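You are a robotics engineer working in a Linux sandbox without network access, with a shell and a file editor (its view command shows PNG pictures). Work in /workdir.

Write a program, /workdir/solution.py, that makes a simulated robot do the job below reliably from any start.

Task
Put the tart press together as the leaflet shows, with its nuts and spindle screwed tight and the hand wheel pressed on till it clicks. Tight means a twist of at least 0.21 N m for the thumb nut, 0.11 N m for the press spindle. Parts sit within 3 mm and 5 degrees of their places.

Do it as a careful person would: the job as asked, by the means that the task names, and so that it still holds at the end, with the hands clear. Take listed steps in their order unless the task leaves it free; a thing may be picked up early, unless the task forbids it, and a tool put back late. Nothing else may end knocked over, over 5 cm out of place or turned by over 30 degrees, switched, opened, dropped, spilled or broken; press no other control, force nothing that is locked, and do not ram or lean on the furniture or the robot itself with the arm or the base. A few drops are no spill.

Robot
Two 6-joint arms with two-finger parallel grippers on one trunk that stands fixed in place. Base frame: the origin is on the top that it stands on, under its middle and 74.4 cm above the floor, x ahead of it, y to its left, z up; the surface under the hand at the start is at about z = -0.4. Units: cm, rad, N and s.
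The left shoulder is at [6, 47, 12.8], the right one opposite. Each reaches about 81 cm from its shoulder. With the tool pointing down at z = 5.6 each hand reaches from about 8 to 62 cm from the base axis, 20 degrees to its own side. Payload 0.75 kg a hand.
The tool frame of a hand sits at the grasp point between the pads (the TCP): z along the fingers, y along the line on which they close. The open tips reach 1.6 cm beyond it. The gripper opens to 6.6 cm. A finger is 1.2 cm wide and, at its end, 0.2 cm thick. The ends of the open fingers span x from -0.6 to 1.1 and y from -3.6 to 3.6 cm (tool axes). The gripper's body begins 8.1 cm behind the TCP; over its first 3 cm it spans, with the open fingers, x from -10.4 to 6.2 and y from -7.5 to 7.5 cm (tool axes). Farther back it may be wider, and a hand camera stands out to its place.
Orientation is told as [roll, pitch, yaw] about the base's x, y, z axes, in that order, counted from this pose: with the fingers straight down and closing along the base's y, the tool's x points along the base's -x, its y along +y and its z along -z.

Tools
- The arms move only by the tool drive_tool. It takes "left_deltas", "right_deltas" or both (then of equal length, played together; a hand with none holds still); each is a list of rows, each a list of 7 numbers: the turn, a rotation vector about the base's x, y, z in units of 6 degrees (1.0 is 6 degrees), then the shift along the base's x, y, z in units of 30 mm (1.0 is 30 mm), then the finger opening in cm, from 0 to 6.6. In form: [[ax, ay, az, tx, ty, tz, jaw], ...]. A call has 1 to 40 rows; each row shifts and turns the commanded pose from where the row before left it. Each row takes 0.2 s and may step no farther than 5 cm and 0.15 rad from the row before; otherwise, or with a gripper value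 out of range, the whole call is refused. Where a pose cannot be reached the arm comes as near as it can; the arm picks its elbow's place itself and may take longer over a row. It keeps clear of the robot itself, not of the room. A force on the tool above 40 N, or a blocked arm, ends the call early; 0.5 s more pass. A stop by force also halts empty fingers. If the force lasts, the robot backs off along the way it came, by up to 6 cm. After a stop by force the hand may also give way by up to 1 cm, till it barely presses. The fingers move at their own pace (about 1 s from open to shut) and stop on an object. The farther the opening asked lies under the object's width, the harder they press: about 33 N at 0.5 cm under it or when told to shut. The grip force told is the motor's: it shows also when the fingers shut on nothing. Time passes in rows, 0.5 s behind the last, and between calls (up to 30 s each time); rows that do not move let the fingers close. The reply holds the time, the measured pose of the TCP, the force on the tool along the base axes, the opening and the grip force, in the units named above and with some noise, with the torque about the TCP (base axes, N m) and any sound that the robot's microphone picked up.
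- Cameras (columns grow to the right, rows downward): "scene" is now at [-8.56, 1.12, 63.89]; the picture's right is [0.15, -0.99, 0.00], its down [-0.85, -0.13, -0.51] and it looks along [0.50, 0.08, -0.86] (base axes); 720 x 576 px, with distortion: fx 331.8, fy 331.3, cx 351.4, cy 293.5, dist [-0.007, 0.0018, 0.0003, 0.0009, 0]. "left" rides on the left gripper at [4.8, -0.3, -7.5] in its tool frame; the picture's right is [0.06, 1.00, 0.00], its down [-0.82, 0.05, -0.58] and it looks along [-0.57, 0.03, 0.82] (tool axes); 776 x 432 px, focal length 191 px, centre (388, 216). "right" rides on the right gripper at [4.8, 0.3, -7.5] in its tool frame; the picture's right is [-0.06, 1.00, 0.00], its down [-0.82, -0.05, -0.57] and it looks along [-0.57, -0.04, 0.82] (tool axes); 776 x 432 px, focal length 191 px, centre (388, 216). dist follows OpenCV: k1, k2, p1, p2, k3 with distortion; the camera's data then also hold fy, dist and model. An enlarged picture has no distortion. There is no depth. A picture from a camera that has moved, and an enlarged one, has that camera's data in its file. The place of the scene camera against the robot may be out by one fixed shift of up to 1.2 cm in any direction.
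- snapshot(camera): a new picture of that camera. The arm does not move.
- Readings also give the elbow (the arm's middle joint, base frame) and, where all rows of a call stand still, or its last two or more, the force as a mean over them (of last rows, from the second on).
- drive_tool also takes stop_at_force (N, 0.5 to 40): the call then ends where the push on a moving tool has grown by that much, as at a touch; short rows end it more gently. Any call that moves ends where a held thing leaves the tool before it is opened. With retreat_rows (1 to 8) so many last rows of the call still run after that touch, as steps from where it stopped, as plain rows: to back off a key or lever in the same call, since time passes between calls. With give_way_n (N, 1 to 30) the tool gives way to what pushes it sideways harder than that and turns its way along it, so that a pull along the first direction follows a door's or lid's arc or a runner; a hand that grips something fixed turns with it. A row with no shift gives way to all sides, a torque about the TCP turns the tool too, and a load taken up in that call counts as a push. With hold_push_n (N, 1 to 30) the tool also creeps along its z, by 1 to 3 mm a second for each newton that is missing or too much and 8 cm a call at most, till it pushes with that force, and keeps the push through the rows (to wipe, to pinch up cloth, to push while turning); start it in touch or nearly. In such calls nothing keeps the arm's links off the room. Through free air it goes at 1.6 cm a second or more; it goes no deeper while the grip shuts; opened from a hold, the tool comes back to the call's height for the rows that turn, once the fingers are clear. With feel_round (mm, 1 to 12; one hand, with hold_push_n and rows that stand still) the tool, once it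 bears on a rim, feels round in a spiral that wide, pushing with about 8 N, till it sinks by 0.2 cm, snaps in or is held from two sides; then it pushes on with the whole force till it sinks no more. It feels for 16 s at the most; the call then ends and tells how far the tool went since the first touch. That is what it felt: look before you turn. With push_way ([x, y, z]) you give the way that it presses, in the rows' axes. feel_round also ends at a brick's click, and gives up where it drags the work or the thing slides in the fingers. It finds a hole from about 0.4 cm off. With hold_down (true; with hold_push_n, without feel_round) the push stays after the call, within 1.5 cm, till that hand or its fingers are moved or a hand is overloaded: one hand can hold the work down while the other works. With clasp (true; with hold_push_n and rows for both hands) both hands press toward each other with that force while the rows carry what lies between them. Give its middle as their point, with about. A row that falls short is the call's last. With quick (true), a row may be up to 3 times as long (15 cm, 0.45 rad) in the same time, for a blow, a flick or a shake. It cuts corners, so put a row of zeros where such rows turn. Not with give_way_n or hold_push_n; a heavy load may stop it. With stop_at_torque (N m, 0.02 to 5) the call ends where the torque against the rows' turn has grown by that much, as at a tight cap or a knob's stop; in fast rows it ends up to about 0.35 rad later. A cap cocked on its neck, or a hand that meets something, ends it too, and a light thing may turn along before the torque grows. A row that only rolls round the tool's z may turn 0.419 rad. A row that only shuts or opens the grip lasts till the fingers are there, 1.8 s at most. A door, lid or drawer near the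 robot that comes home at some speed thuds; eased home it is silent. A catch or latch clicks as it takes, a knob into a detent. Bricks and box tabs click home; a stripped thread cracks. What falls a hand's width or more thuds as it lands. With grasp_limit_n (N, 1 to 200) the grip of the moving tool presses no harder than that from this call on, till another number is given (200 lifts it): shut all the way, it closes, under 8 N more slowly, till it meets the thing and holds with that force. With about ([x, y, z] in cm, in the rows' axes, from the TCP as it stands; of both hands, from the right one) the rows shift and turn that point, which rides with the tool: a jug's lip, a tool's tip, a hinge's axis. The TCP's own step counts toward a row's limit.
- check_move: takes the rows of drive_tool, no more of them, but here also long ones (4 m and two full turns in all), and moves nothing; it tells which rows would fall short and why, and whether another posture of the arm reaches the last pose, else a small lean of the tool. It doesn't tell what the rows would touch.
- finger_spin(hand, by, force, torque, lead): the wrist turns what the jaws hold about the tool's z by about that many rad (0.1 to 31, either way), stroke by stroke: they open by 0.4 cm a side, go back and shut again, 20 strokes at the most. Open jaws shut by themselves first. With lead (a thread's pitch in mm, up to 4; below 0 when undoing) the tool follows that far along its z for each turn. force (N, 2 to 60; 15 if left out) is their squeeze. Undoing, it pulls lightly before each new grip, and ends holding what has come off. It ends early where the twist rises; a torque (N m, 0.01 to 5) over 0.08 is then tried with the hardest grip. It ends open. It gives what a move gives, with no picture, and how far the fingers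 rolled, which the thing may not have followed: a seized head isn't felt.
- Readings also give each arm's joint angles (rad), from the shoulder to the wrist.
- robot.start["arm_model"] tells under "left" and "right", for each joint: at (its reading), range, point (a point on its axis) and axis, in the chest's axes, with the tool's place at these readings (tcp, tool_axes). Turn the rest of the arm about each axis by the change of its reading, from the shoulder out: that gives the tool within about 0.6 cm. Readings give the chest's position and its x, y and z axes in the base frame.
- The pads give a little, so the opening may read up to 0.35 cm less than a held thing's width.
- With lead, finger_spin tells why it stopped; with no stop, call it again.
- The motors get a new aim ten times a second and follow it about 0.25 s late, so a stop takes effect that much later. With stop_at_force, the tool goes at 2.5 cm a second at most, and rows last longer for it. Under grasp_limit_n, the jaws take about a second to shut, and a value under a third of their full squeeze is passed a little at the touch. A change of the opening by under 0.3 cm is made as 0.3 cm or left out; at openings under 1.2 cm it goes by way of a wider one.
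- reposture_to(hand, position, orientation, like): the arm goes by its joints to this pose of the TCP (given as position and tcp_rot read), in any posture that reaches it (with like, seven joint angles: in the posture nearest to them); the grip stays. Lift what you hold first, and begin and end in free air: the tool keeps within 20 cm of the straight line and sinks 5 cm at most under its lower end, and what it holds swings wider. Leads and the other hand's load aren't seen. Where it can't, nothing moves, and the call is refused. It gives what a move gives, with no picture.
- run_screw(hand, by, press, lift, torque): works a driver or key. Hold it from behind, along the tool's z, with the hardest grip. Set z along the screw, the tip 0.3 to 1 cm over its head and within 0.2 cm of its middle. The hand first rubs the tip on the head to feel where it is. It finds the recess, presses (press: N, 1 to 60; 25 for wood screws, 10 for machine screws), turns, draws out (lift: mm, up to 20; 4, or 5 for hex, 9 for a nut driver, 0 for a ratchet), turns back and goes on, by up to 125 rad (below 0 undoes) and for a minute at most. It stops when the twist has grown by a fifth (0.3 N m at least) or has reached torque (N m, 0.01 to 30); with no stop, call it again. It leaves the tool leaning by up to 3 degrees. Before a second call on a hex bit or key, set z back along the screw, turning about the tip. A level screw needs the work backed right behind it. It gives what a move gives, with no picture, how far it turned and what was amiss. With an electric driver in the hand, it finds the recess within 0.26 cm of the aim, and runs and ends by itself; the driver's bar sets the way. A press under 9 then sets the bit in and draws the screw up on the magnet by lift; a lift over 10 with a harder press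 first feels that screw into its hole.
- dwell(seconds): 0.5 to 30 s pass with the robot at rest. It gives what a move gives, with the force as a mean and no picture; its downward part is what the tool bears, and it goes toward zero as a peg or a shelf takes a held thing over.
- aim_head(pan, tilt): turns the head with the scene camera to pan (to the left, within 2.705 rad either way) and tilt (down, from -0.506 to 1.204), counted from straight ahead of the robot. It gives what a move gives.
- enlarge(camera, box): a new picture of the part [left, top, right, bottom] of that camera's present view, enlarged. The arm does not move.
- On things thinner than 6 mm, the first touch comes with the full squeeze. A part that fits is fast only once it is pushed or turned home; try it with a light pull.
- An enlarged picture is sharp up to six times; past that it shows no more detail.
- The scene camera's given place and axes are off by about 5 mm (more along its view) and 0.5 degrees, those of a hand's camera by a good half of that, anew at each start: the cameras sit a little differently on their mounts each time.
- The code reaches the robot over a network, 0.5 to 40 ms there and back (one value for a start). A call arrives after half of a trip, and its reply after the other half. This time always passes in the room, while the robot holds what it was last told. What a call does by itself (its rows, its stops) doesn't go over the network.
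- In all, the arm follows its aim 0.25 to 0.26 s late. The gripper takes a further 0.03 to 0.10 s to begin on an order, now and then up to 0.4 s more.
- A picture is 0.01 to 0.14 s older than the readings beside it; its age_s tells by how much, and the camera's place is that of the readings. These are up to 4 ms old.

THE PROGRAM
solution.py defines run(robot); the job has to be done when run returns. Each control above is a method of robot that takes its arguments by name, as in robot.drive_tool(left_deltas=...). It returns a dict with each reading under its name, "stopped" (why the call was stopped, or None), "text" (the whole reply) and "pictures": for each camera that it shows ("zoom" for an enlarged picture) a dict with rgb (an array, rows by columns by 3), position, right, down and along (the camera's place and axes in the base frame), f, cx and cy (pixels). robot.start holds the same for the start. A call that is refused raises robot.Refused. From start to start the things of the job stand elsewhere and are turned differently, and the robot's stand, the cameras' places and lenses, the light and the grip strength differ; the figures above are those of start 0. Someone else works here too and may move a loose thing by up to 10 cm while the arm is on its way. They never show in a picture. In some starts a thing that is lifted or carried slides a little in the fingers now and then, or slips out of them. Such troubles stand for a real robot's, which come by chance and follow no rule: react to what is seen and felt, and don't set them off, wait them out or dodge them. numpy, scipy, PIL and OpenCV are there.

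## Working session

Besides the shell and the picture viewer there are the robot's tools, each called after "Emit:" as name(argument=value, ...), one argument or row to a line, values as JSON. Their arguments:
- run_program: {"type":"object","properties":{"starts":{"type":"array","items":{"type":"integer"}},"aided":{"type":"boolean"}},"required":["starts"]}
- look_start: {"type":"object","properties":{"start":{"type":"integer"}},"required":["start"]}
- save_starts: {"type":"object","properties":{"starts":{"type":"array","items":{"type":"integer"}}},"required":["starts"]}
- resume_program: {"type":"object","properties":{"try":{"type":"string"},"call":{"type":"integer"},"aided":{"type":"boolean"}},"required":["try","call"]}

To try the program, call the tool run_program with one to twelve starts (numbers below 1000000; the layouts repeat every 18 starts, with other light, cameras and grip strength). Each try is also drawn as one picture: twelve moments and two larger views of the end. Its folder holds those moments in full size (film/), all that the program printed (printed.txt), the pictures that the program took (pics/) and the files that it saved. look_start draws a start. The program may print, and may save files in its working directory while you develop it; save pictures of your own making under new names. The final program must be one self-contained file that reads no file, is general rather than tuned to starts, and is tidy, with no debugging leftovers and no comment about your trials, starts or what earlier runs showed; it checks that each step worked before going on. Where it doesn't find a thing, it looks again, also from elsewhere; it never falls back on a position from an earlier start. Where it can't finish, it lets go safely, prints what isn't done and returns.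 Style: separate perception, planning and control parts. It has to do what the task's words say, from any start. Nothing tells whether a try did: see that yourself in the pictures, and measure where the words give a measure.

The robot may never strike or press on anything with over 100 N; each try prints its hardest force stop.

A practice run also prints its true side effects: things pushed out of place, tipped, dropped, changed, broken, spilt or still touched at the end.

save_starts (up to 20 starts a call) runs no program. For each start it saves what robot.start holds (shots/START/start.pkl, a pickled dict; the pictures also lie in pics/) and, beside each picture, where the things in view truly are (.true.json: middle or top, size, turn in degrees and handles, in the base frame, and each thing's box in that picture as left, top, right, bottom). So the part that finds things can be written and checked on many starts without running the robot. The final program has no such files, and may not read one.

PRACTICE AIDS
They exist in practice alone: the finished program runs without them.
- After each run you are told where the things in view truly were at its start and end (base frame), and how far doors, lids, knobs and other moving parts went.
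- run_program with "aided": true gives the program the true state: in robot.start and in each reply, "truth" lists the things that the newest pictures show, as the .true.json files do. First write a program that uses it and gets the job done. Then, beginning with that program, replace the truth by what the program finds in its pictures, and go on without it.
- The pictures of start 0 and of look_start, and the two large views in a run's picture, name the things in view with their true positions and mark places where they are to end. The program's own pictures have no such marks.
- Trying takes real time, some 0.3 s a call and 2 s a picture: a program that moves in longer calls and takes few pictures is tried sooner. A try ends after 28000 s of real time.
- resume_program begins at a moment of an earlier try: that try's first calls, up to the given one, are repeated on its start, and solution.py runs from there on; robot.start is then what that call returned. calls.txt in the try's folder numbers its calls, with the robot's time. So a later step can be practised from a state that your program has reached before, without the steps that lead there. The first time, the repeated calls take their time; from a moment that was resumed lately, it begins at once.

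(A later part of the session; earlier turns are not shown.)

```bash
cd /workdir; grep -v '^[0-9|]*   ' runs/017_start4/log.txt | tail -n +4 | cut -c1-130 | uniq; grep -B3 "isn't free" runs/017_start4/log.txt; grep -A14 'take plate' runs/017_start4/log.txt; sed -n '/^288|/,/^318|/p' runs/017_start0/log.txt
```

```text
30|60 calibrated left [-1.57 -0.66 -0.01  3.13 -2.04 -1.74] [-1.98 -0.41  3.28  0.05 -0.04 -0.38] [2.41 2.59 0.4  0.1  0.11 0.24]
30|60 STEP peg -3.7
30|60 take peg left cost 1.0 [490.8 305.3 24.2 0.0 0.0 141.5] [-0.3 0.5 1.6 -0.0 1.1 0.3]
32|62 FORGET peg [488.8 306.8 0.0 0.0 0.0 0.0]
32|62 SETBACK the peg isn't where it was
40|70 detect scene missing [] new peg[51.9 36.0]
40|70 detect scene missing [] new
40|70 take peg left cost 1.2 [517.4 358.7 24.2 0.0 0.0 44.0] [-0.2 0.6 1.5 -0.0 1.1 2.2]
81|122 put peg on base [-37.5 -0.2 22.7 -0.8 0.3 91.9]
81|122 STEP peg 3.7
81|122 take peg left cost 1.1 [206.6 374.0 24.2 0.0 0.0 151.2] [-0.6 -0.3 2.7 -0.0 0.8 -0.1]
108|152 put peg on base [37.5 0.2 24.5 -0.3 -0.5 -112.1]
108|152 STEP die -3.7
108|152 take die left cost 1.1 [495.2 136.7 24.2 0.0 0.0 -131.2] [-0.6 0.8 1.0 -0.0 1.4 -1.5]
113|160 FORGET die [494.1 135.2 -0.1 -0.0 -0.0 0.0]
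113|160 SETBACK the die isn't free to be gripped
121|170 detect scene missing [] new die[49.4 13.5]
121|170 detect scene missing [] new
121|170 take die left cost 1.1 [495.5 133.7 24.2 0.0 0.0 141.4] [-0.6 0.8 1.0 -0.0 1.4 0.0]
154|212 put die on base [-37.9 -0.0 28.5 0.1 -1.7 -0.0]
154|212 STEP die 3.7
154|212 take die left cost 2.4 [363.7 -72.5 24.5 12.4 -20.2 122.0] [-1.0 0.8 1.1 -0.0 0.9 -0.0]
185|253 put die on base [35.8 -0.2 28.1 -0.1 -0.2 53.4]
185|253 STEP tin -3.7
185|253 take tin left cost 2.3 [214.7 106.7 28.7 0.0 0.0 112.2] [-1.1 0.3 1.9 -0.0 1.0 0.0]
215|291 put tin on base [-37.3 -0.5 39.7 1.6 0.9 -73.3]
215|291 STEP tin 3.7
215|291 take tin right cost 0.6 [480.3 -74.3 29.0 9.0 -0.0 179.9] [0.8 0.8 1.0 -0.2 1.2 0.8]
246|335 put tin None [140.8 2.0 -2.0 0.3 -0.8 82.1]
246|335 take tin left cost 1.0 [141.6 -0.8 26.7 -0.3 0.8 106.6] [-1.4 0.6 1.5 -0.1 1.2 -0.1]
277|371 put tin None [140.5 9.1 -4.5 -0.6 0.3 77.6]
277|371 take tin left cost 1.0 [140.8 6.8 24.2 0.6 -0.3 102.2] [-1.4 0.5 1.5 -0.0 1.1 -0.0]
307|400 put tin None [141.5 4.6 -4.0 -0.4 -0.3 78.2]
307|400 take tin left cost 1.0 [141.8 2.0 24.7 0.4 0.3 102.7] [-1.4 0.6 1.5 -0.0 1.2 -0.0]
336|429 put tin None [139.6 8.9 -3.8 -0.6 0.4 78.0]
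336|429 take tin left cost 1.0 [139.8 6.6 24.9 0.6 -0.4 102.6] [-1.4 0.5 1.5 -0.0 1.1 -0.0]
366|464 put tin on base [36.1 0.9 41.3 -0.2 0.7 122.1]
366|464 STEP spring -9.7
366|464 take spring left cost 1.2 [349.3 195.8 71.2 0.0 0.0 112.2] [-0.7 0.3 1.8 -0.0 1.1 0.5]
410|515 put spring on base [-96.6 0.1 21.1 0.8 0.8 -63.1]
411|517 STEP spring 9.7
411|517 take spring left cost 1.2 [111.7 189.1 71.2 0.0 0.0 102.3] [-1.4 -0.1 2.2 -0.0 1.0 -0.0]
448|560 put spring on base [97.4 -0.2 20.7 -0.3 0.9 -19.4]
449|562 STEP plate 0
449|562 take plate left cost 0.9 [220.0 742.5 18.2 0.0 0.0 -127.1] [1.1 0.1 2.2 -0.1 0.8 0.1]
488|608 put plate on base [1.2 1.2 92.6 0.1 -0.1 179.7]
489|611 STEP bush -9.7
489|611 SETBACK no grasp suits the bush
490|642 SETBACK no grasp suits the bush
490|642 STEP
490|642 END real 1643 cpu 1020
110|157   look tool [1.3 -1.5 -2.3 0.3 0.0 0.1] base 0.80 [0.1 0.2 -0.0] die 0.88 [0.5 0.3 -0.1 0.0 -0.0 -0.0]
113|160   desc 3 to 0.00 got 0.74 [-0.4 0.8 -0.1 0.1 -0.1] [16.3 -12.1 -0.7]
113|160 FORGET die [494.1 135.2 -0.1 -0.0 -0.0 0.0]
113|160 SETBACK the die isn't free to be gripped
449|562 take plate left cost 0.9 [220.0 742.5 18.2 0.0 0.0 -127.1] [1.1 0.1 2.2 -0.1 0.8 0.1]
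451|566   look tool [-0.2 0.2 -1.9 -0.3 -0.2 0.1] base 0.00 [0.2 0.1 0.0] plate 0.88 [0.0 0.3 -0.2 -0.0 0.1 0.2]
457|572   desc 6 to 0.00 got -0.04 [0.4 0.5 0.0 -0.0 0.2] [1.6 1.8 4.8]
459|574   took 5.55 32.7
461|576   look tool [-0.1 -0.4 -0.5 -0.0 -0.1 0.1] base 0.00 [-0.0 0.1 0.0] plate 0.87 [-0.3 -0.0 -0.6 0.1 -0.4 -0.0]
463|583   look tool [0.8 0.4 0.5 -0.1 0.1 0.1] base 0.83 [0.1 -0.2 0.0] plate 0.88 [0.0 0.0 -0.1 -0.0 -0.1 0.0]
471|592   desc 8 to 5.90 got 5.85 [0.4 -0.5 0.2 1.0 0.3] [9.0 -2.8 0.9]
472|592   look tool [0.2 0.4 0.0 -0.0 -0.0 0.0] base 0.77 [0.1 -0.0 0.0] plate 0.88 [-0.0 0.0 0.0 -0.0 -0.0 -0.0]
477|597   desc 5 to 5.00 got 4.91 [0.9 -0.3 0.4 1.4 -0.0] [5.8 -1.4 1.0]
484|604   desc 7 to -0.60 got 0.14 [0.6 -0.3 0.0 0.4 0.2] [2.6 -1.1 18.7]
488|608   look tool [0.5 -0.3 -0.1 -0.0 0.1 0.1] base 0.88 [0.0 0.2 -0.2] plate 0.85 [-0.9 -0.6 0.7 -0.5 -0.0 -0.1]
488|608 put plate on base [1.2 1.2 92.6 0.1 -0.1 179.7]
489|611 STEP bush -9.7
489|611 SETBACK no grasp suits the bush
490|642 SETBACK no grasp suits the bush
288|389   look tool [0.3 -0.8 -0.0 0.0 0.0 -0.0] base 0.00 [0.6 -0.4 0.0] tin 0.95 [-0.9 1.1 4.0 0.6 -0.0 -0.0]
288|389 put tin None [137.9 -8.6 -1.2 0.3 -0.7 96.9]
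288|389 take tin left cost 1.1 [138.5 -11.3 27.4 -0.3 0.7 102.0] [-1.4 0.6 1.4 0.0 1.2 -0.0]
291|399   look tool [0.4 0.0 0.3 -0.0 0.0 0.0] base 0.00 [0.1 0.1 0.0] tin 0.96 [-0.8 -1.4 0.4 -0.2 0.3 0.0]
297|405   desc 6 to 0.00 got -0.03 [0.1 -1.0 0.3 0.1 0.2] [-1.3 -2.9 4.6]
299|407   took 5.19 6.6
301|409   look tool [0.0 0.0 -0.0 -0.0 -0.0 0.0] base 0.00 [-0.0 -0.0 -0.0] tin 0.96 [-0.4 -0.1 1.2 -0.1 -0.1 0.0]
303|414   look tool [-0.2 -0.2 0.2 -0.0 -0.1 -0.1] base 0.00 [-0.0 -0.0 -0.0] tin 0.95 [1.4 0.6 0.9 0.8 1.6 0.0]
308|419   desc 5 to 0.60 got 0.64 [-0.2 0.7 0.1 -0.1 0.3] [0.5 -1.1 4.5]
314|426   desc 6 to -0.60 got -0.61 [0.6 1.2 0.4 -0.1 -0.1] [-0.6 -2.7 7.0]
318|430   look tool [0.1 -0.2 0.2 -0.0 0.0 0.0] base 0.00 [0.1 0.1 -0.0] tin 0.96 [-0.4 -0.0 2.7 -0.3 0.1 -0.0]
```

```bash
cd /workdir && ls && wc -l src/*.py && cat mk.sh
```

```text
bak
dev
mk.sh
mont.py
ov.sh
pics
runs
shots
solution.py
src
start0
   114 src/a_head.py
   221 src/b_shapes.py
   107 src/c_parts.py
    87 src/d_arm.py
   144 src/e_picture.py
   273 src/f_world.py
   239 src/g_detect.py
   281 src/h_plan.py
   100 src/i_control.py
   181 src/j_work.py
   213 src/k_task.py
  1960 total
#!/bin/bash
# mk.sh [state.pkl [experiment.py]] : development build ; mk.sh final : clean build
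cd /workdir; cat src/*.py > solution.py
[ "$1" = final ] && exit 0
[ -n "$1" ] && echo "RESUME='/workdir/$1'" >> solution.py || echo "RESUME=None" >> solution.py
cat dev/debug.py $2 >> solution.py; python -c "import ast;ast.parse(open('/workdir/solution.py').read())"
```

```bash
cd /workdir && cat src/a_head.py src/b_shapes.py src/c_parts.py
```

```text
"""Puts the tart press together as its leaflet shows.

Lengths are in cm, angles in rad.  A pose is a 4 x 4 matrix.
"""
import collections
import contextlib
import functools
import itertools

import cv2
import numpy as np
from scipy.spatial import cKDTree
from scipy.spatial.transform import Rotation

cv2.setNumThreads(1)

HANDS = ("left", "right")
UP = np.array([0.0, 0.0, 1.0])
FINGERS_DOWN = np.diag([-1.0, 1.0, -1.0])


class Setback(Exception):
    """A step has not worked."""


# ======================================================================
# Geometry
# ======================================================================

def unit(v):
    return v / np.maximum(np.linalg.norm(v, axis=-1, keepdims=True), 1e-12)


def rotation(vector):
    return cv2.Rodrigues(np.array(vector, float))[0]


def rotation_vector(matrix):
    return Rotation.from_matrix(matrix).as_rotvec()


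def turn_between(a, b):
    """The shortest rotation that takes direction a to direction b."""
    axis = np.cross(a, b)
    return rotation(unit(axis) * np.arctan2(np.linalg.norm(axis), np.dot(a, b)))


def angle_between(a, b):
    return float(np.arctan2(np.linalg.norm(np.cross(a, b)), np.dot(a, b)))


def wrapped(angle, period=2 * np.pi):
    return (angle + period / 2) % period - period / 2


def pose(position=(0, 0, 0), axes=None):
    result = np.eye(4)
    result[:3, 3] = position
    if axes is not None:
        result[:3, :3] = axes
    return result


def upright(position, yaw=0.0):
    return pose(position, rotation(UP * yaw))


def yaw_of(frame):
    return float(np.arctan2(frame[1, 0], frame[0, 0]))


def inverse(frame):
    return pose(-frame[:3, :3].T @ frame[:3, 3], frame[:3, :3].T)


def carried(frame, points):
    return np.asarray(points, float) @ frame[:3, :3].T + frame[:3, 3]


def shifted(frame, shift):
    return pose(frame[:3, 3] + shift, frame[:3, :3])


def raised(frame, height):
    return shifted(frame, UP * height)


def nudged(frame, twist):
    """The frame, shifted by twist[:3] and turned by twist[3:] in its own axes."""
    return frame @ pose(twist[:3], rotation(twist[3:]))


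def twist_between(a, b):
    """The twist that nudges frame a into frame b."""
    step = inverse(a) @ b
    return np.r_[step[:3, 3], rotation_vector(step[:3, :3])]


def adjoint(frame):
    """Takes a twist from the frame's axes to those of its parent."""
    result = np.zeros((6, 6))
    result[:3, :3] = result[3:, 3:] = frame[:3, :3]
    result[:3, 3:] = np.cross(frame[:3, 3], frame[:3, :3].T).T
    return result


def turned_about(frame, point, turn):
    return pose(point + turn @ (frame[:3, 3] - point), turn @ frame[:3, :3])


def flat_distance(a, b):
    return float(np.hypot(a[0] - b[0], a[1] - b[1]))


class Lathe:
    """A solid of revolution about the upright line through (x, 0).

    The profile lists (radius, height) with the material on its left.  An edge
    is a row of eleven numbers: place, direction, outward direction, weight, and
    roughness, which is how far flutes, coils or threads stray from the profile.
    """

    def __init__(self, profile, x=0.0, rough=0.0, creases=True):
        self.profile = np.array(profile, float)
        self.origin = np.array([x, 0.0, 0.0])
        self.rough = rough
        self.creases = creases
        along = unit(np.diff(self.profile, axis=0))
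        self.normals = np.stack([along[:, 1], -along[:, 0]], 1)

    def edges(self, eye, spacing):
        eye = eye - self.origin
        rows = np.concatenate(list(self._rings(eye, spacing)) + list(self._flanks(eye, spacing)))
        rows[:, :3] += self.origin
        return rows

    def _rings(self, eye, spacing):
        last = len(self.normals) - 1
        for i, (radius, height) in enumerate(self.profile):
            if radius < 0.05:
                continue
            count = int(np.clip(2 * np.pi * round(radius, 1) / spacing, 12, 120))
            angle = (np.arange(count) + 0.5 * i) * 2 * np.pi / count
            out = np.stack([np.cos(angle), np.sin(angle), 0 * angle], 1)
            points = out * radius + UP * height
            faces = [out * n[0] + UP * n[1] for n in self.normals[[max(i - 1, 0), min(i, last)]]]
            tangents = np.stack([-out[:, 1], out[:, 0], out[:, 2]], 1)
            yield edge_rows(points, tangents, faces, eye, self.rough, self.creases)

    def _flanks(self, eye, spacing):
        reach, bearing = max(np.hypot(eye[0], eye[1]), 1e-6), np.arctan2(eye[1], eye[0])
        for a, b, normal in zip(self.profile, self.profile[1:], self.normals):
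            length = round(float(np.hypot(*(b - a))), 1)
            if normal[0] < 0.3 or length < 0.3:
                continue
            cosine = (a[0] - (eye[2] - a[1]) * normal[1] / normal[0]) / reach
            if abs(cosine) >= 1:
                continue
            count = max(2, int(length / spacing))
            section = a + (b - a) * ((np.arange(count) + 0.5) / count)[:, None]
            for side in (-1, 1):
                angle = bearing + side * np.arccos(cosine)
                plane = np.array([[np.cos(angle), np.sin(angle), 0], UP])
                rest = np.r_[unit(b - a) @ plane, normal @ plane, 1.0, self.rough]
                yield np.hstack([section @ plane, np.tile(rest, (count, 1))])

    def hides(self, points, eye):
        start = (points - self.origin)[:, None]
        ray = (eye - points)[:, None]
        a, b = self.profile[:-1], self.profile[1:]
        level = np.abs(b[:, 1] - a[:, 1]) < 1e-6
        with np.errstate(all="ignore"):
            t = (a[level, 1] - start[..., 2]) / ray[..., 2]
            radius = np.hypot(start[..., 0] + t * ray[..., 0], start[..., 1] + t * ray[..., 1])
            hit = ((t > 0) & (t < 1) & ((radius - a[level, 0]) * (radius - b[level, 0]) < 0)).any(1)
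            a, b = a[~level], b[~level]
            slope = (b[:, 0] - a[:, 0]) / (b[:, 1] - a[:, 1])
            radius, growth = a[:, 0] + slope * (start[..., 2] - a[:, 1]), slope * ray[..., 2]
            square = ray[..., 0] ** 2 + ray[..., 1] ** 2 - growth ** 2
            linear = start[..., 0] * ray[..., 0] + start[..., 1] * ray[..., 1] - radius * growth
            root = np.sqrt(linear ** 2 - square * (start[..., 0] ** 2 + start[..., 1] ** 2 - radius ** 2))
            for t in ((-linear - root) / square, (-linear + root) / square):
                height = start[..., 2] + t * ray[..., 2]
                hit |= ((t > 0) & (t < 1) & ((height - a[:, 1]) * (height - b[:, 1]) < 0)).any(1)
        return hit

    def skin(self, spacing):
        """Points all over the surface."""
        rings = []
        for a, b in zip(self.profile, self.profile[1:]):
            for radius, height in np.linspace(a, b, 2 + int(np.hypot(*(b - a)) / spacing)):
                angle = np.linspace(0, 2 * np.pi, 6 + int(2 * np.pi * radius / spacing), endpoint=False)
                rings.append(np.stack([radius * np.cos(angle), radius * np.sin(angle), height + 0 * angle], 1))
        return np.concatenate(rings) + self.origin


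class Slab:
    """A flat bar along x with rounded corners, bevelled edges and holes (x, radius)."""

    def __init__(self, length, width, height, corner, bevel, holes=()):
        self.half = np.array([length / 2, width / 2])
        self.height, self.corner, self.bevel, self.holes = height, corner, bevel, holes

    def _outline(self, spacing):
        points, normals = [], []
        inner = self.half - self.corner
        centres = inner * np.array([[1, 1], [-1, 1], [-1, -1], [1, -1]])
        for i, centre in enumerate(centres):
            count = max(1, int(round(self.corner, 1) * np.pi / 2 / spacing))
            angle = (i + (np.arange(count) + 0.5) / count) * np.pi / 2
            normals.append(np.stack([np.cos(angle), np.sin(angle)], 1))
            points.append(centre + self.corner * normals[-1])
            count = max(2, int(2 * round(self.half[i % 2], 0) / spacing))
            share = ((np.arange(count) + 0.5) / count)[:, None]
            normals.append(np.tile([np.cos((i + 1) * np.pi / 2), np.sin((i + 1) * np.pi / 2)], (count, 1)))
            points.append(centre + share * (centres[(i + 1) % 4] - centre) + self.corner * normals[-1])
        return [np.pad(np.concatenate(rows), ((0, 0), (0, 1))) for rows in (points, normals)]

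    def edges(self, eye, spacing):
        points, out = self._outline(spacing)
        tangents = np.stack([-out[:, 1], out[:, 0], out[:, 2]], 1)
        faces = [0 * out - UP, unit(out - UP), out, unit(out + UP), 0 * out + UP]
        levels = ((self.bevel, 0), (0, self.bevel), (0, self.height - self.bevel), (self.bevel, self.height))
        return np.concatenate([edge_rows(points - inset * out + UP * height, tangents, faces[i:i + 2], eye)
                               for i, (inset, height) in enumerate(levels)])

    def _covers(self, places):
        beyond = np.maximum(np.abs(places[..., :2]) - (self.half - self.corner), 0)
        inside = np.hypot(beyond[..., 0], beyond[..., 1]) < self.corner - self.bevel
        for x, radius in self.holes:
            inside &= np.hypot(places[..., 0] - x, places[..., 1]) > radius
        return inside

    def hides(self, points, eye):
        ray = eye - points
        with np.errstate(all="ignore"):
            low, high = (np.r_[-self.half, 0] - points) / ray, (np.r_[self.half, self.height] - points) / ray
        enter = np.maximum(np.minimum(low, high).max(1), 0)
        leave = np.minimum(np.maximum(low, high).min(1), 1)
        hit = enter < leave
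        t = enter[hit, None] + (leave - enter)[hit, None] * np.linspace(0.01, 0.99, 5)
        hit[hit] = self._covers(points[hit, None] + t[..., None] * ray[hit, None]).any(1)
        return hit

    def skin(self, spacing):
        xs, ys = (np.linspace(-half, half, 2 + int(2 * half / spacing)) for half in self.half)
        top = np.array([(x, y, self.height) for x in xs for y in ys])
        outline = self._outline(spacing)[0]
        return np.concatenate([top[self._covers(top)], outline, outline + UP * self.height])


class Board:
    """A thin board that rises from the y axis and leans toward +x, with lines printed across it and up it."""

    def __init__(self, width, length, lean, rows=(), columns=()):
        self.frame, self.width, self.length = pose(axes=rotation((0, lean, 0))), width, length
        self.lines = [line for ys, zs in (((-width / 2, width / 2), (0, length)), (columns, rows))
                      for line in [((0, ys[0], z), (0, ys[-1], z)) for z in zs]
                      + [((0, y, zs[0]), (0, y, zs[-1])) for y in ys]]

    def edges(self, eye, spacing):
        return np.array([np.r_[point, unit(b - a), unit(eye - point), 1, 0.08]
                         for a, b in carried(self.frame, self.lines)
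                         for point in np.linspace(a, b, int(np.linalg.norm(b - a) / max(spacing, 1.5)))])

    def hides(self, points, eye):
        points, eye = carried(inverse(self.frame), points), carried(inverse(self.frame), eye)
        crossing = points + (eye - points) * points[:, :1] / (points[:, :1] - eye[0] + 1e-9)
        return ((points[:, 0] * eye[0] < 0) & (np.abs(crossing[:, 1]) < self.width / 2)
                & (crossing[:, 2] > 0) & (crossing[:, 2] < self.length))

    def skin(self, spacing):
        return carried(self.frame, list(itertools.product(
            [0], np.linspace(-self.width / 2, self.width / 2, int(self.width / spacing)),
            np.linspace(0, self.length, int(self.length / spacing)))))


CREASE_WEIGHT = 0.3


def edge_rows(points, tangents, faces, eye, rough=0.0, creases=True):
    """Rows for an edge between two faces.  Outlines weigh more than creases."""
    shown = sum(((eye - points) * face).sum(1) > 0 for face in faces)
    weights = np.array([0.0, 1.0, CREASE_WEIGHT * creases])[shown]
    return np.column_stack([points, tangents, unit(faces[0] + faces[1]), weights, rough + 0 * weights])[weights > 0]


class Shape:
    """A rigid thing made of lathes and slabs, standing on z = 0."""

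    def __init__(self, *solids):
        self.solids = solids
        skin = np.concatenate([solid.skin(0.7) for solid in solids])
        self.skin = skin[np.unique(np.round(skin / 0.35), axis=0, return_index=True)[1]]
        self.height = float(skin[:, 2].max())
        self.radius = float(np.hypot(skin[:, 0], skin[:, 1]).max())
        self.middle = UP * self.height / 2
        self.bound = float(np.linalg.norm(skin - self.middle, axis=1).max())
        self.round = all(isinstance(solid, Lathe) for solid in solids)

    def rests(self):
        """The poses in which it can lie on a table with its middle over the origin; the first is upright."""
        hull = cv2.approxPolyDP(cv2.convexHull(self.skin[:, 1:].astype(np.float32)), 0.06, True)[:, 0]
        balance, rests = self.skin[:, 1:].mean(0), [np.eye(4)]
        for a, b in zip(hull, np.roll(hull, -1, 0)):
            along = unit(b - a)
            roll = np.arctan2(along[1], along[0])
            if (roll > 0.3 or roll < -3.1) and (b - a) @ along > 0.7 and min((balance - a) @ along, (b - balance) @ along) > -0.4:
                turn = rotation((-roll, 0, 0))
                rests.append(pose((0, -turn[1] @ self.middle, -(self.skin @ turn[2]).min()), turn))
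        return sorted(rests, key=lambda rest: -rest[2, 2])

    def edges(self, eye, spacing):
        return np.concatenate([solid.edges(eye, spacing) for solid in self.solids])

    def hides(self, points, eye):
        ray = eye - points
        t = np.clip(((self.middle - points) * ray).sum(1) / (ray * ray).sum(1), 0, 1)
        near = np.flatnonzero(np.linalg.norm(points + t[:, None] * ray - self.middle, axis=1) < self.bound)
        hidden = np.zeros(len(points), bool)
        for solid in self.solids:
            if len(near):
                hit = solid.hides(points[near], eye)
                hidden[near[hit]] = True
                near = near[~hit]
        return hidden


def bore(x, radius, low, high, chamfer):
    """The wall of a hole with chamfered mouths."""
    return Lathe([(radius + chamfer, high), (radius, high - chamfer), (radius, low + chamfer),
                  (radius + chamfer, low)], x)


# ======================================================================
# The kit
# ======================================================================

PILLARS, SEATS = (-9.7, 9.7), (-3.7, 3.7)
SHOULDER_TOP, STUD_TOP = 14.05, 16.7


def drilled(length, width, height, holes, chamfer=0.08):
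    slab = Slab(length, width, height, 0.64, 0.02, [(x, radius + chamfer + 0.02) for x, radius in holes])
    return [slab] + [bore(x, radius, 0, height, chamfer) for x, radius in holes]


SHAPES = {
    "base": Shape(
        Slab(25, 11, 2.12, 0.3, 0.14, [(x, 1.05) for x in SEATS]),
        *[Lathe([(2.76, 2.12), (2.76, 2.8), (1.09, 2.8), (1.0, 2.7), (1.0, 2.2), (0, 2.2)], x) for x in SEATS],
        *[Lathe([(0.8, 2.12), (0.8, SHOULDER_TOP - 0.1), (0.7, SHOULDER_TOP), (0, SHOULDER_TOP)], x) for x in PILLARS],
        *[Lathe([(0.39, SHOULDER_TOP), (0.39, STUD_TOP - 0.1), (0.29, STUD_TOP), (0, STUD_TOP)], x, 0.015)
          for x in PILLARS]),
    "peg": Shape(Lathe([(0, 0), (0.8, 0), (0.94, 0.14), (0.94, 1.64), (0.8, 1.78), (0, 1.78)])),
    "die": Shape(Lathe([(1.0, 0), (2.72, 0), (2.8, 0.08), (2.8, 2.57), (2.76, 2.61), (2.44, 2.61), (1.7, 1.22),
                        (1.14, 1.22), (1.0, 1.08), (1.0, 0)])),
    "tin": Shape(Lathe([(0, 0), (1.6, 0), (2.66, 2.07), (1.55, 0.08), (0, 0.08)], rough=0.06)),
    "spring": Shape(Lathe([(0.95, 0), (1.25, 0), (1.4, 0.15), (1.4, 6.75), (1.25, 6.9), (1.1, 6.9), (0.95, 6.75),
                           (0.95, 0)], rough=0.05, creases=False)),
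    "plate": Shape(*drilled(23.22, 5.62, 1.2, [(x, 1.22) for x in PILLARS] + [(x, 2.22) for x in SEATS])),
    "bush": Shape(Lathe([(0.85, 0), (0.95, 0), (1.04, 0.1), (1.04, 1.2), (1.45, 1.2), (1.45, 2.2), (0.95, 2.2),
                         (0.85, 2.1), (0.85, 0)])),
    "punch": Shape(Lathe([(0, 0), (1.39, 0), (2.15, 1.7), (2.15, 3.52), (2.6, 3.52), (2.6, 4.52), (0.6, 4.52),
                          (0.6, 5.4), (0.5, 5.5), (0, 5.5)])),
    "bar": Shape(*drilled(11.01, 2.81, 1.2, [(x, 0.67) for x in SEATS])),
    "bridge": Shape(*drilled(23.21, 3.61, 1.6, [(x, 0.45) for x in PILLARS]),
                    Lathe([(1.5, 1.6), (1.5, 2.34), (1.44, 2.4), (0.74, 2.4), (0.64, 2.3), (0.64, 1.6)])),
    "nut": Shape(Lathe([(0, 0), (0.9, 0), (0.9, 0.35), (1.46, 0.35), (1.46, 1.57), (0, 1.57)], rough=0.05),
                 Lathe([(0.46, 1.58), (0.38, 1.575)])),
    "spindle": Shape(Lathe([(0, 0), (0.46, 0), (0.56, 0.1), (0.56, 4.4)], rough=0.04),
                     Lathe([(0, 4.4), (1.39, 4.4), (1.39, 5.8), (0, 5.8)], rough=0.02),
                     Lathe([(0.5, 5.8), (0.5, 6.9), (0.4, 7.0), (0, 7.0)])),
    "wheel": Shape(Lathe([(0, 0), (1.37, 0), (1.37, 1.5)]),
                   Lathe([(0, 1.5), (2.76, 1.5), (2.76, 2.4), (2.46, 2.7), (1.95, 2.7), (1.75, 2.33), (0, 2.33)],
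                         rough=0.05)),
    "block": Shape(*drilled(6.02, 6.02, 2.9, [(0, 0.7)])),
    "leaflet": Shape(Board(41.75, 30.2, np.pi / 6, np.linspace(0.92, 27.3, 4), np.linspace(-20.18, 20.18, 6)),
                     Board(41.75, 18, np.pi / 2)),
}

COUNTS = {"leaflet": 1, "base": 1, "peg": 2, "die": 2, "tin": 2, "spring": 2, "plate": 1, "bush": 2, "punch": 2,
          "bar": 1, "bridge": 1, "nut": 2, "spindle": 1, "wheel": 1, "block": 1}
COLOURS = {"leaflet": "printed", "base": "green", "peg": "blue", "die": "yellow", "tin": "metal", "spring": "yellow",
           "plate": "pale", "bush": "dark", "punch": "pale", "bar": "blue", "bridge": "green", "nut": "dark",
           "spindle": "metal", "wheel": "red", "block": "brown"}

# Where a part is gripped: its width there, the height of that place, how far the fingertips go past it, the squeeze.
Grip = collections.namedtuple("Grip", "width height depth force")
GRIPS = {"peg": Grip(1.88, 1.25, 0.45, 20), "die": Grip(5.6, 1.6, 0.8, 25), "tin": Grip(5.32, 2.0, 0.75, 6),
         "spring": Grip(2.8, 6.2, 0.7, 15), "plate": Grip(5.62, 0.7, 0.5, 200), "bush": Grip(2.9, 1.8, 0.4, 20),
         "punch": Grip(5.2, 4.12, 0.4, 25), "bar": Grip(2.81, 0.7, 0.5, 25), "bridge": Grip(3.61, 0.85, 0.6, 200),
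         "nut": Grip(2.92, 1.0, 0.6, 20), "spindle": Grip(2.78, 5.1, 0.7, 200), "wheel": Grip(5.52, 2.0, 0.7, 25),
         "base": Grip(5.52, 2.55, 0.3, 200)}
SCREWED = ("nut", "spindle")


# ======================================================================
# The robot's build
# ======================================================================

# Sections of a finger in tool axes: z, least and most x, and its inner and outer y beyond half the opening.
FINGER_SECTIONS = np.array([(1.62, -0.23, 0.8, 0.0, 0.2), (-3.4, -2.0, 1.9, 0.4, 2.4),
                            (-4.6, -2.6, 2.6, 0.4, 2.7), (-7.3, -2.7, 2.5, 0.4, 2.95)])
# A finger's outline as the hand's camera sees it, and the stretches of it that serve as landmarks.
FINGER_OUTLINE = np.array([(1.91, 2.6, -4.0), (0.762, 0.169, 1.684), (0.8, -0.019, 1.603),
                           (-0.226, -0.008, 1.638), (-2.216, 0.544, -4.0)])
FINGER_STRETCHES = ((0, 0.45, 0.97, 18), (2, 0.15, 0.85, 7), (3, 0.03, 0.6, 18))
# Boxes of the gripper's body in tool axes: rail, back plate, camera, camera housing and its bracket, motors.
BODY_BOXES = (((-2.0, -7.6, -10), (2.3, 7.6, -7.2)), ((-3.3, -5.0, -10), (2.9, 5.0, -9.3)),
              ((2.3, -1.4, -9.2), (6.3, 1.4, -6.9)), ((-11.4, -2.2, -13.7), (-6.5, 2.2, -9.3)),
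              ((-6.5, -2.0, -13.5), (-4.0, 2.0, -11.0)), ((-4.1, -2.2, -17), (3.0, 2.2, -9.3)))
# Boxes of the trunk and of the mast that leans back from it to the head.
TRUNK_BOXES = ([((-4.6, -4.6, 0), (4.6, 4.6, 4)), ((-3.2, -3.2, 4), (3.2, 3.2, 13))]
               + [((-0.5 - 0.29 * z, -2, z), (5.2 - 0.29 * z, 2, z + 6)) for z in range(13, 55, 6)])


def box_corners(low, high):
    return np.array(list(itertools.product(*zip(low, high))), float)


def beam_corners(a, b, half):
    length = np.linalg.norm(b - a)
    return carried(pose(a, turn_between(UP, unit(b - a))), box_corners((-half,) * 3, (half, half, length + half)))


def finger_pieces(opening):
    """The corners of the convex pieces of both fingers."""
    return [np.array([(x, side * (opening / 2 + y), s[0]) for s in pair for x in s[1:3] for y in s[3:]])
            for side in (-1, 1) for pair in zip(FINGER_SECTIONS, FINGER_SECTIONS[1:])]


def finger_edges(opening):
    rows = []
    for i, first, last, count in FINGER_STRETCHES:
        a, b = FINGER_OUTLINE[i:i + 2] + (0, opening / 2, 0)
        for share, mirror in itertools.product(np.linspace(first, last, count), ((1, 1, 1), (1, -1, 1))):
            rows.append(np.r_[(a + share * (b - a)) * mirror, unit(b - a) * mirror, 0, 0, 0, 1, 0])
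    return np.array(rows)
```

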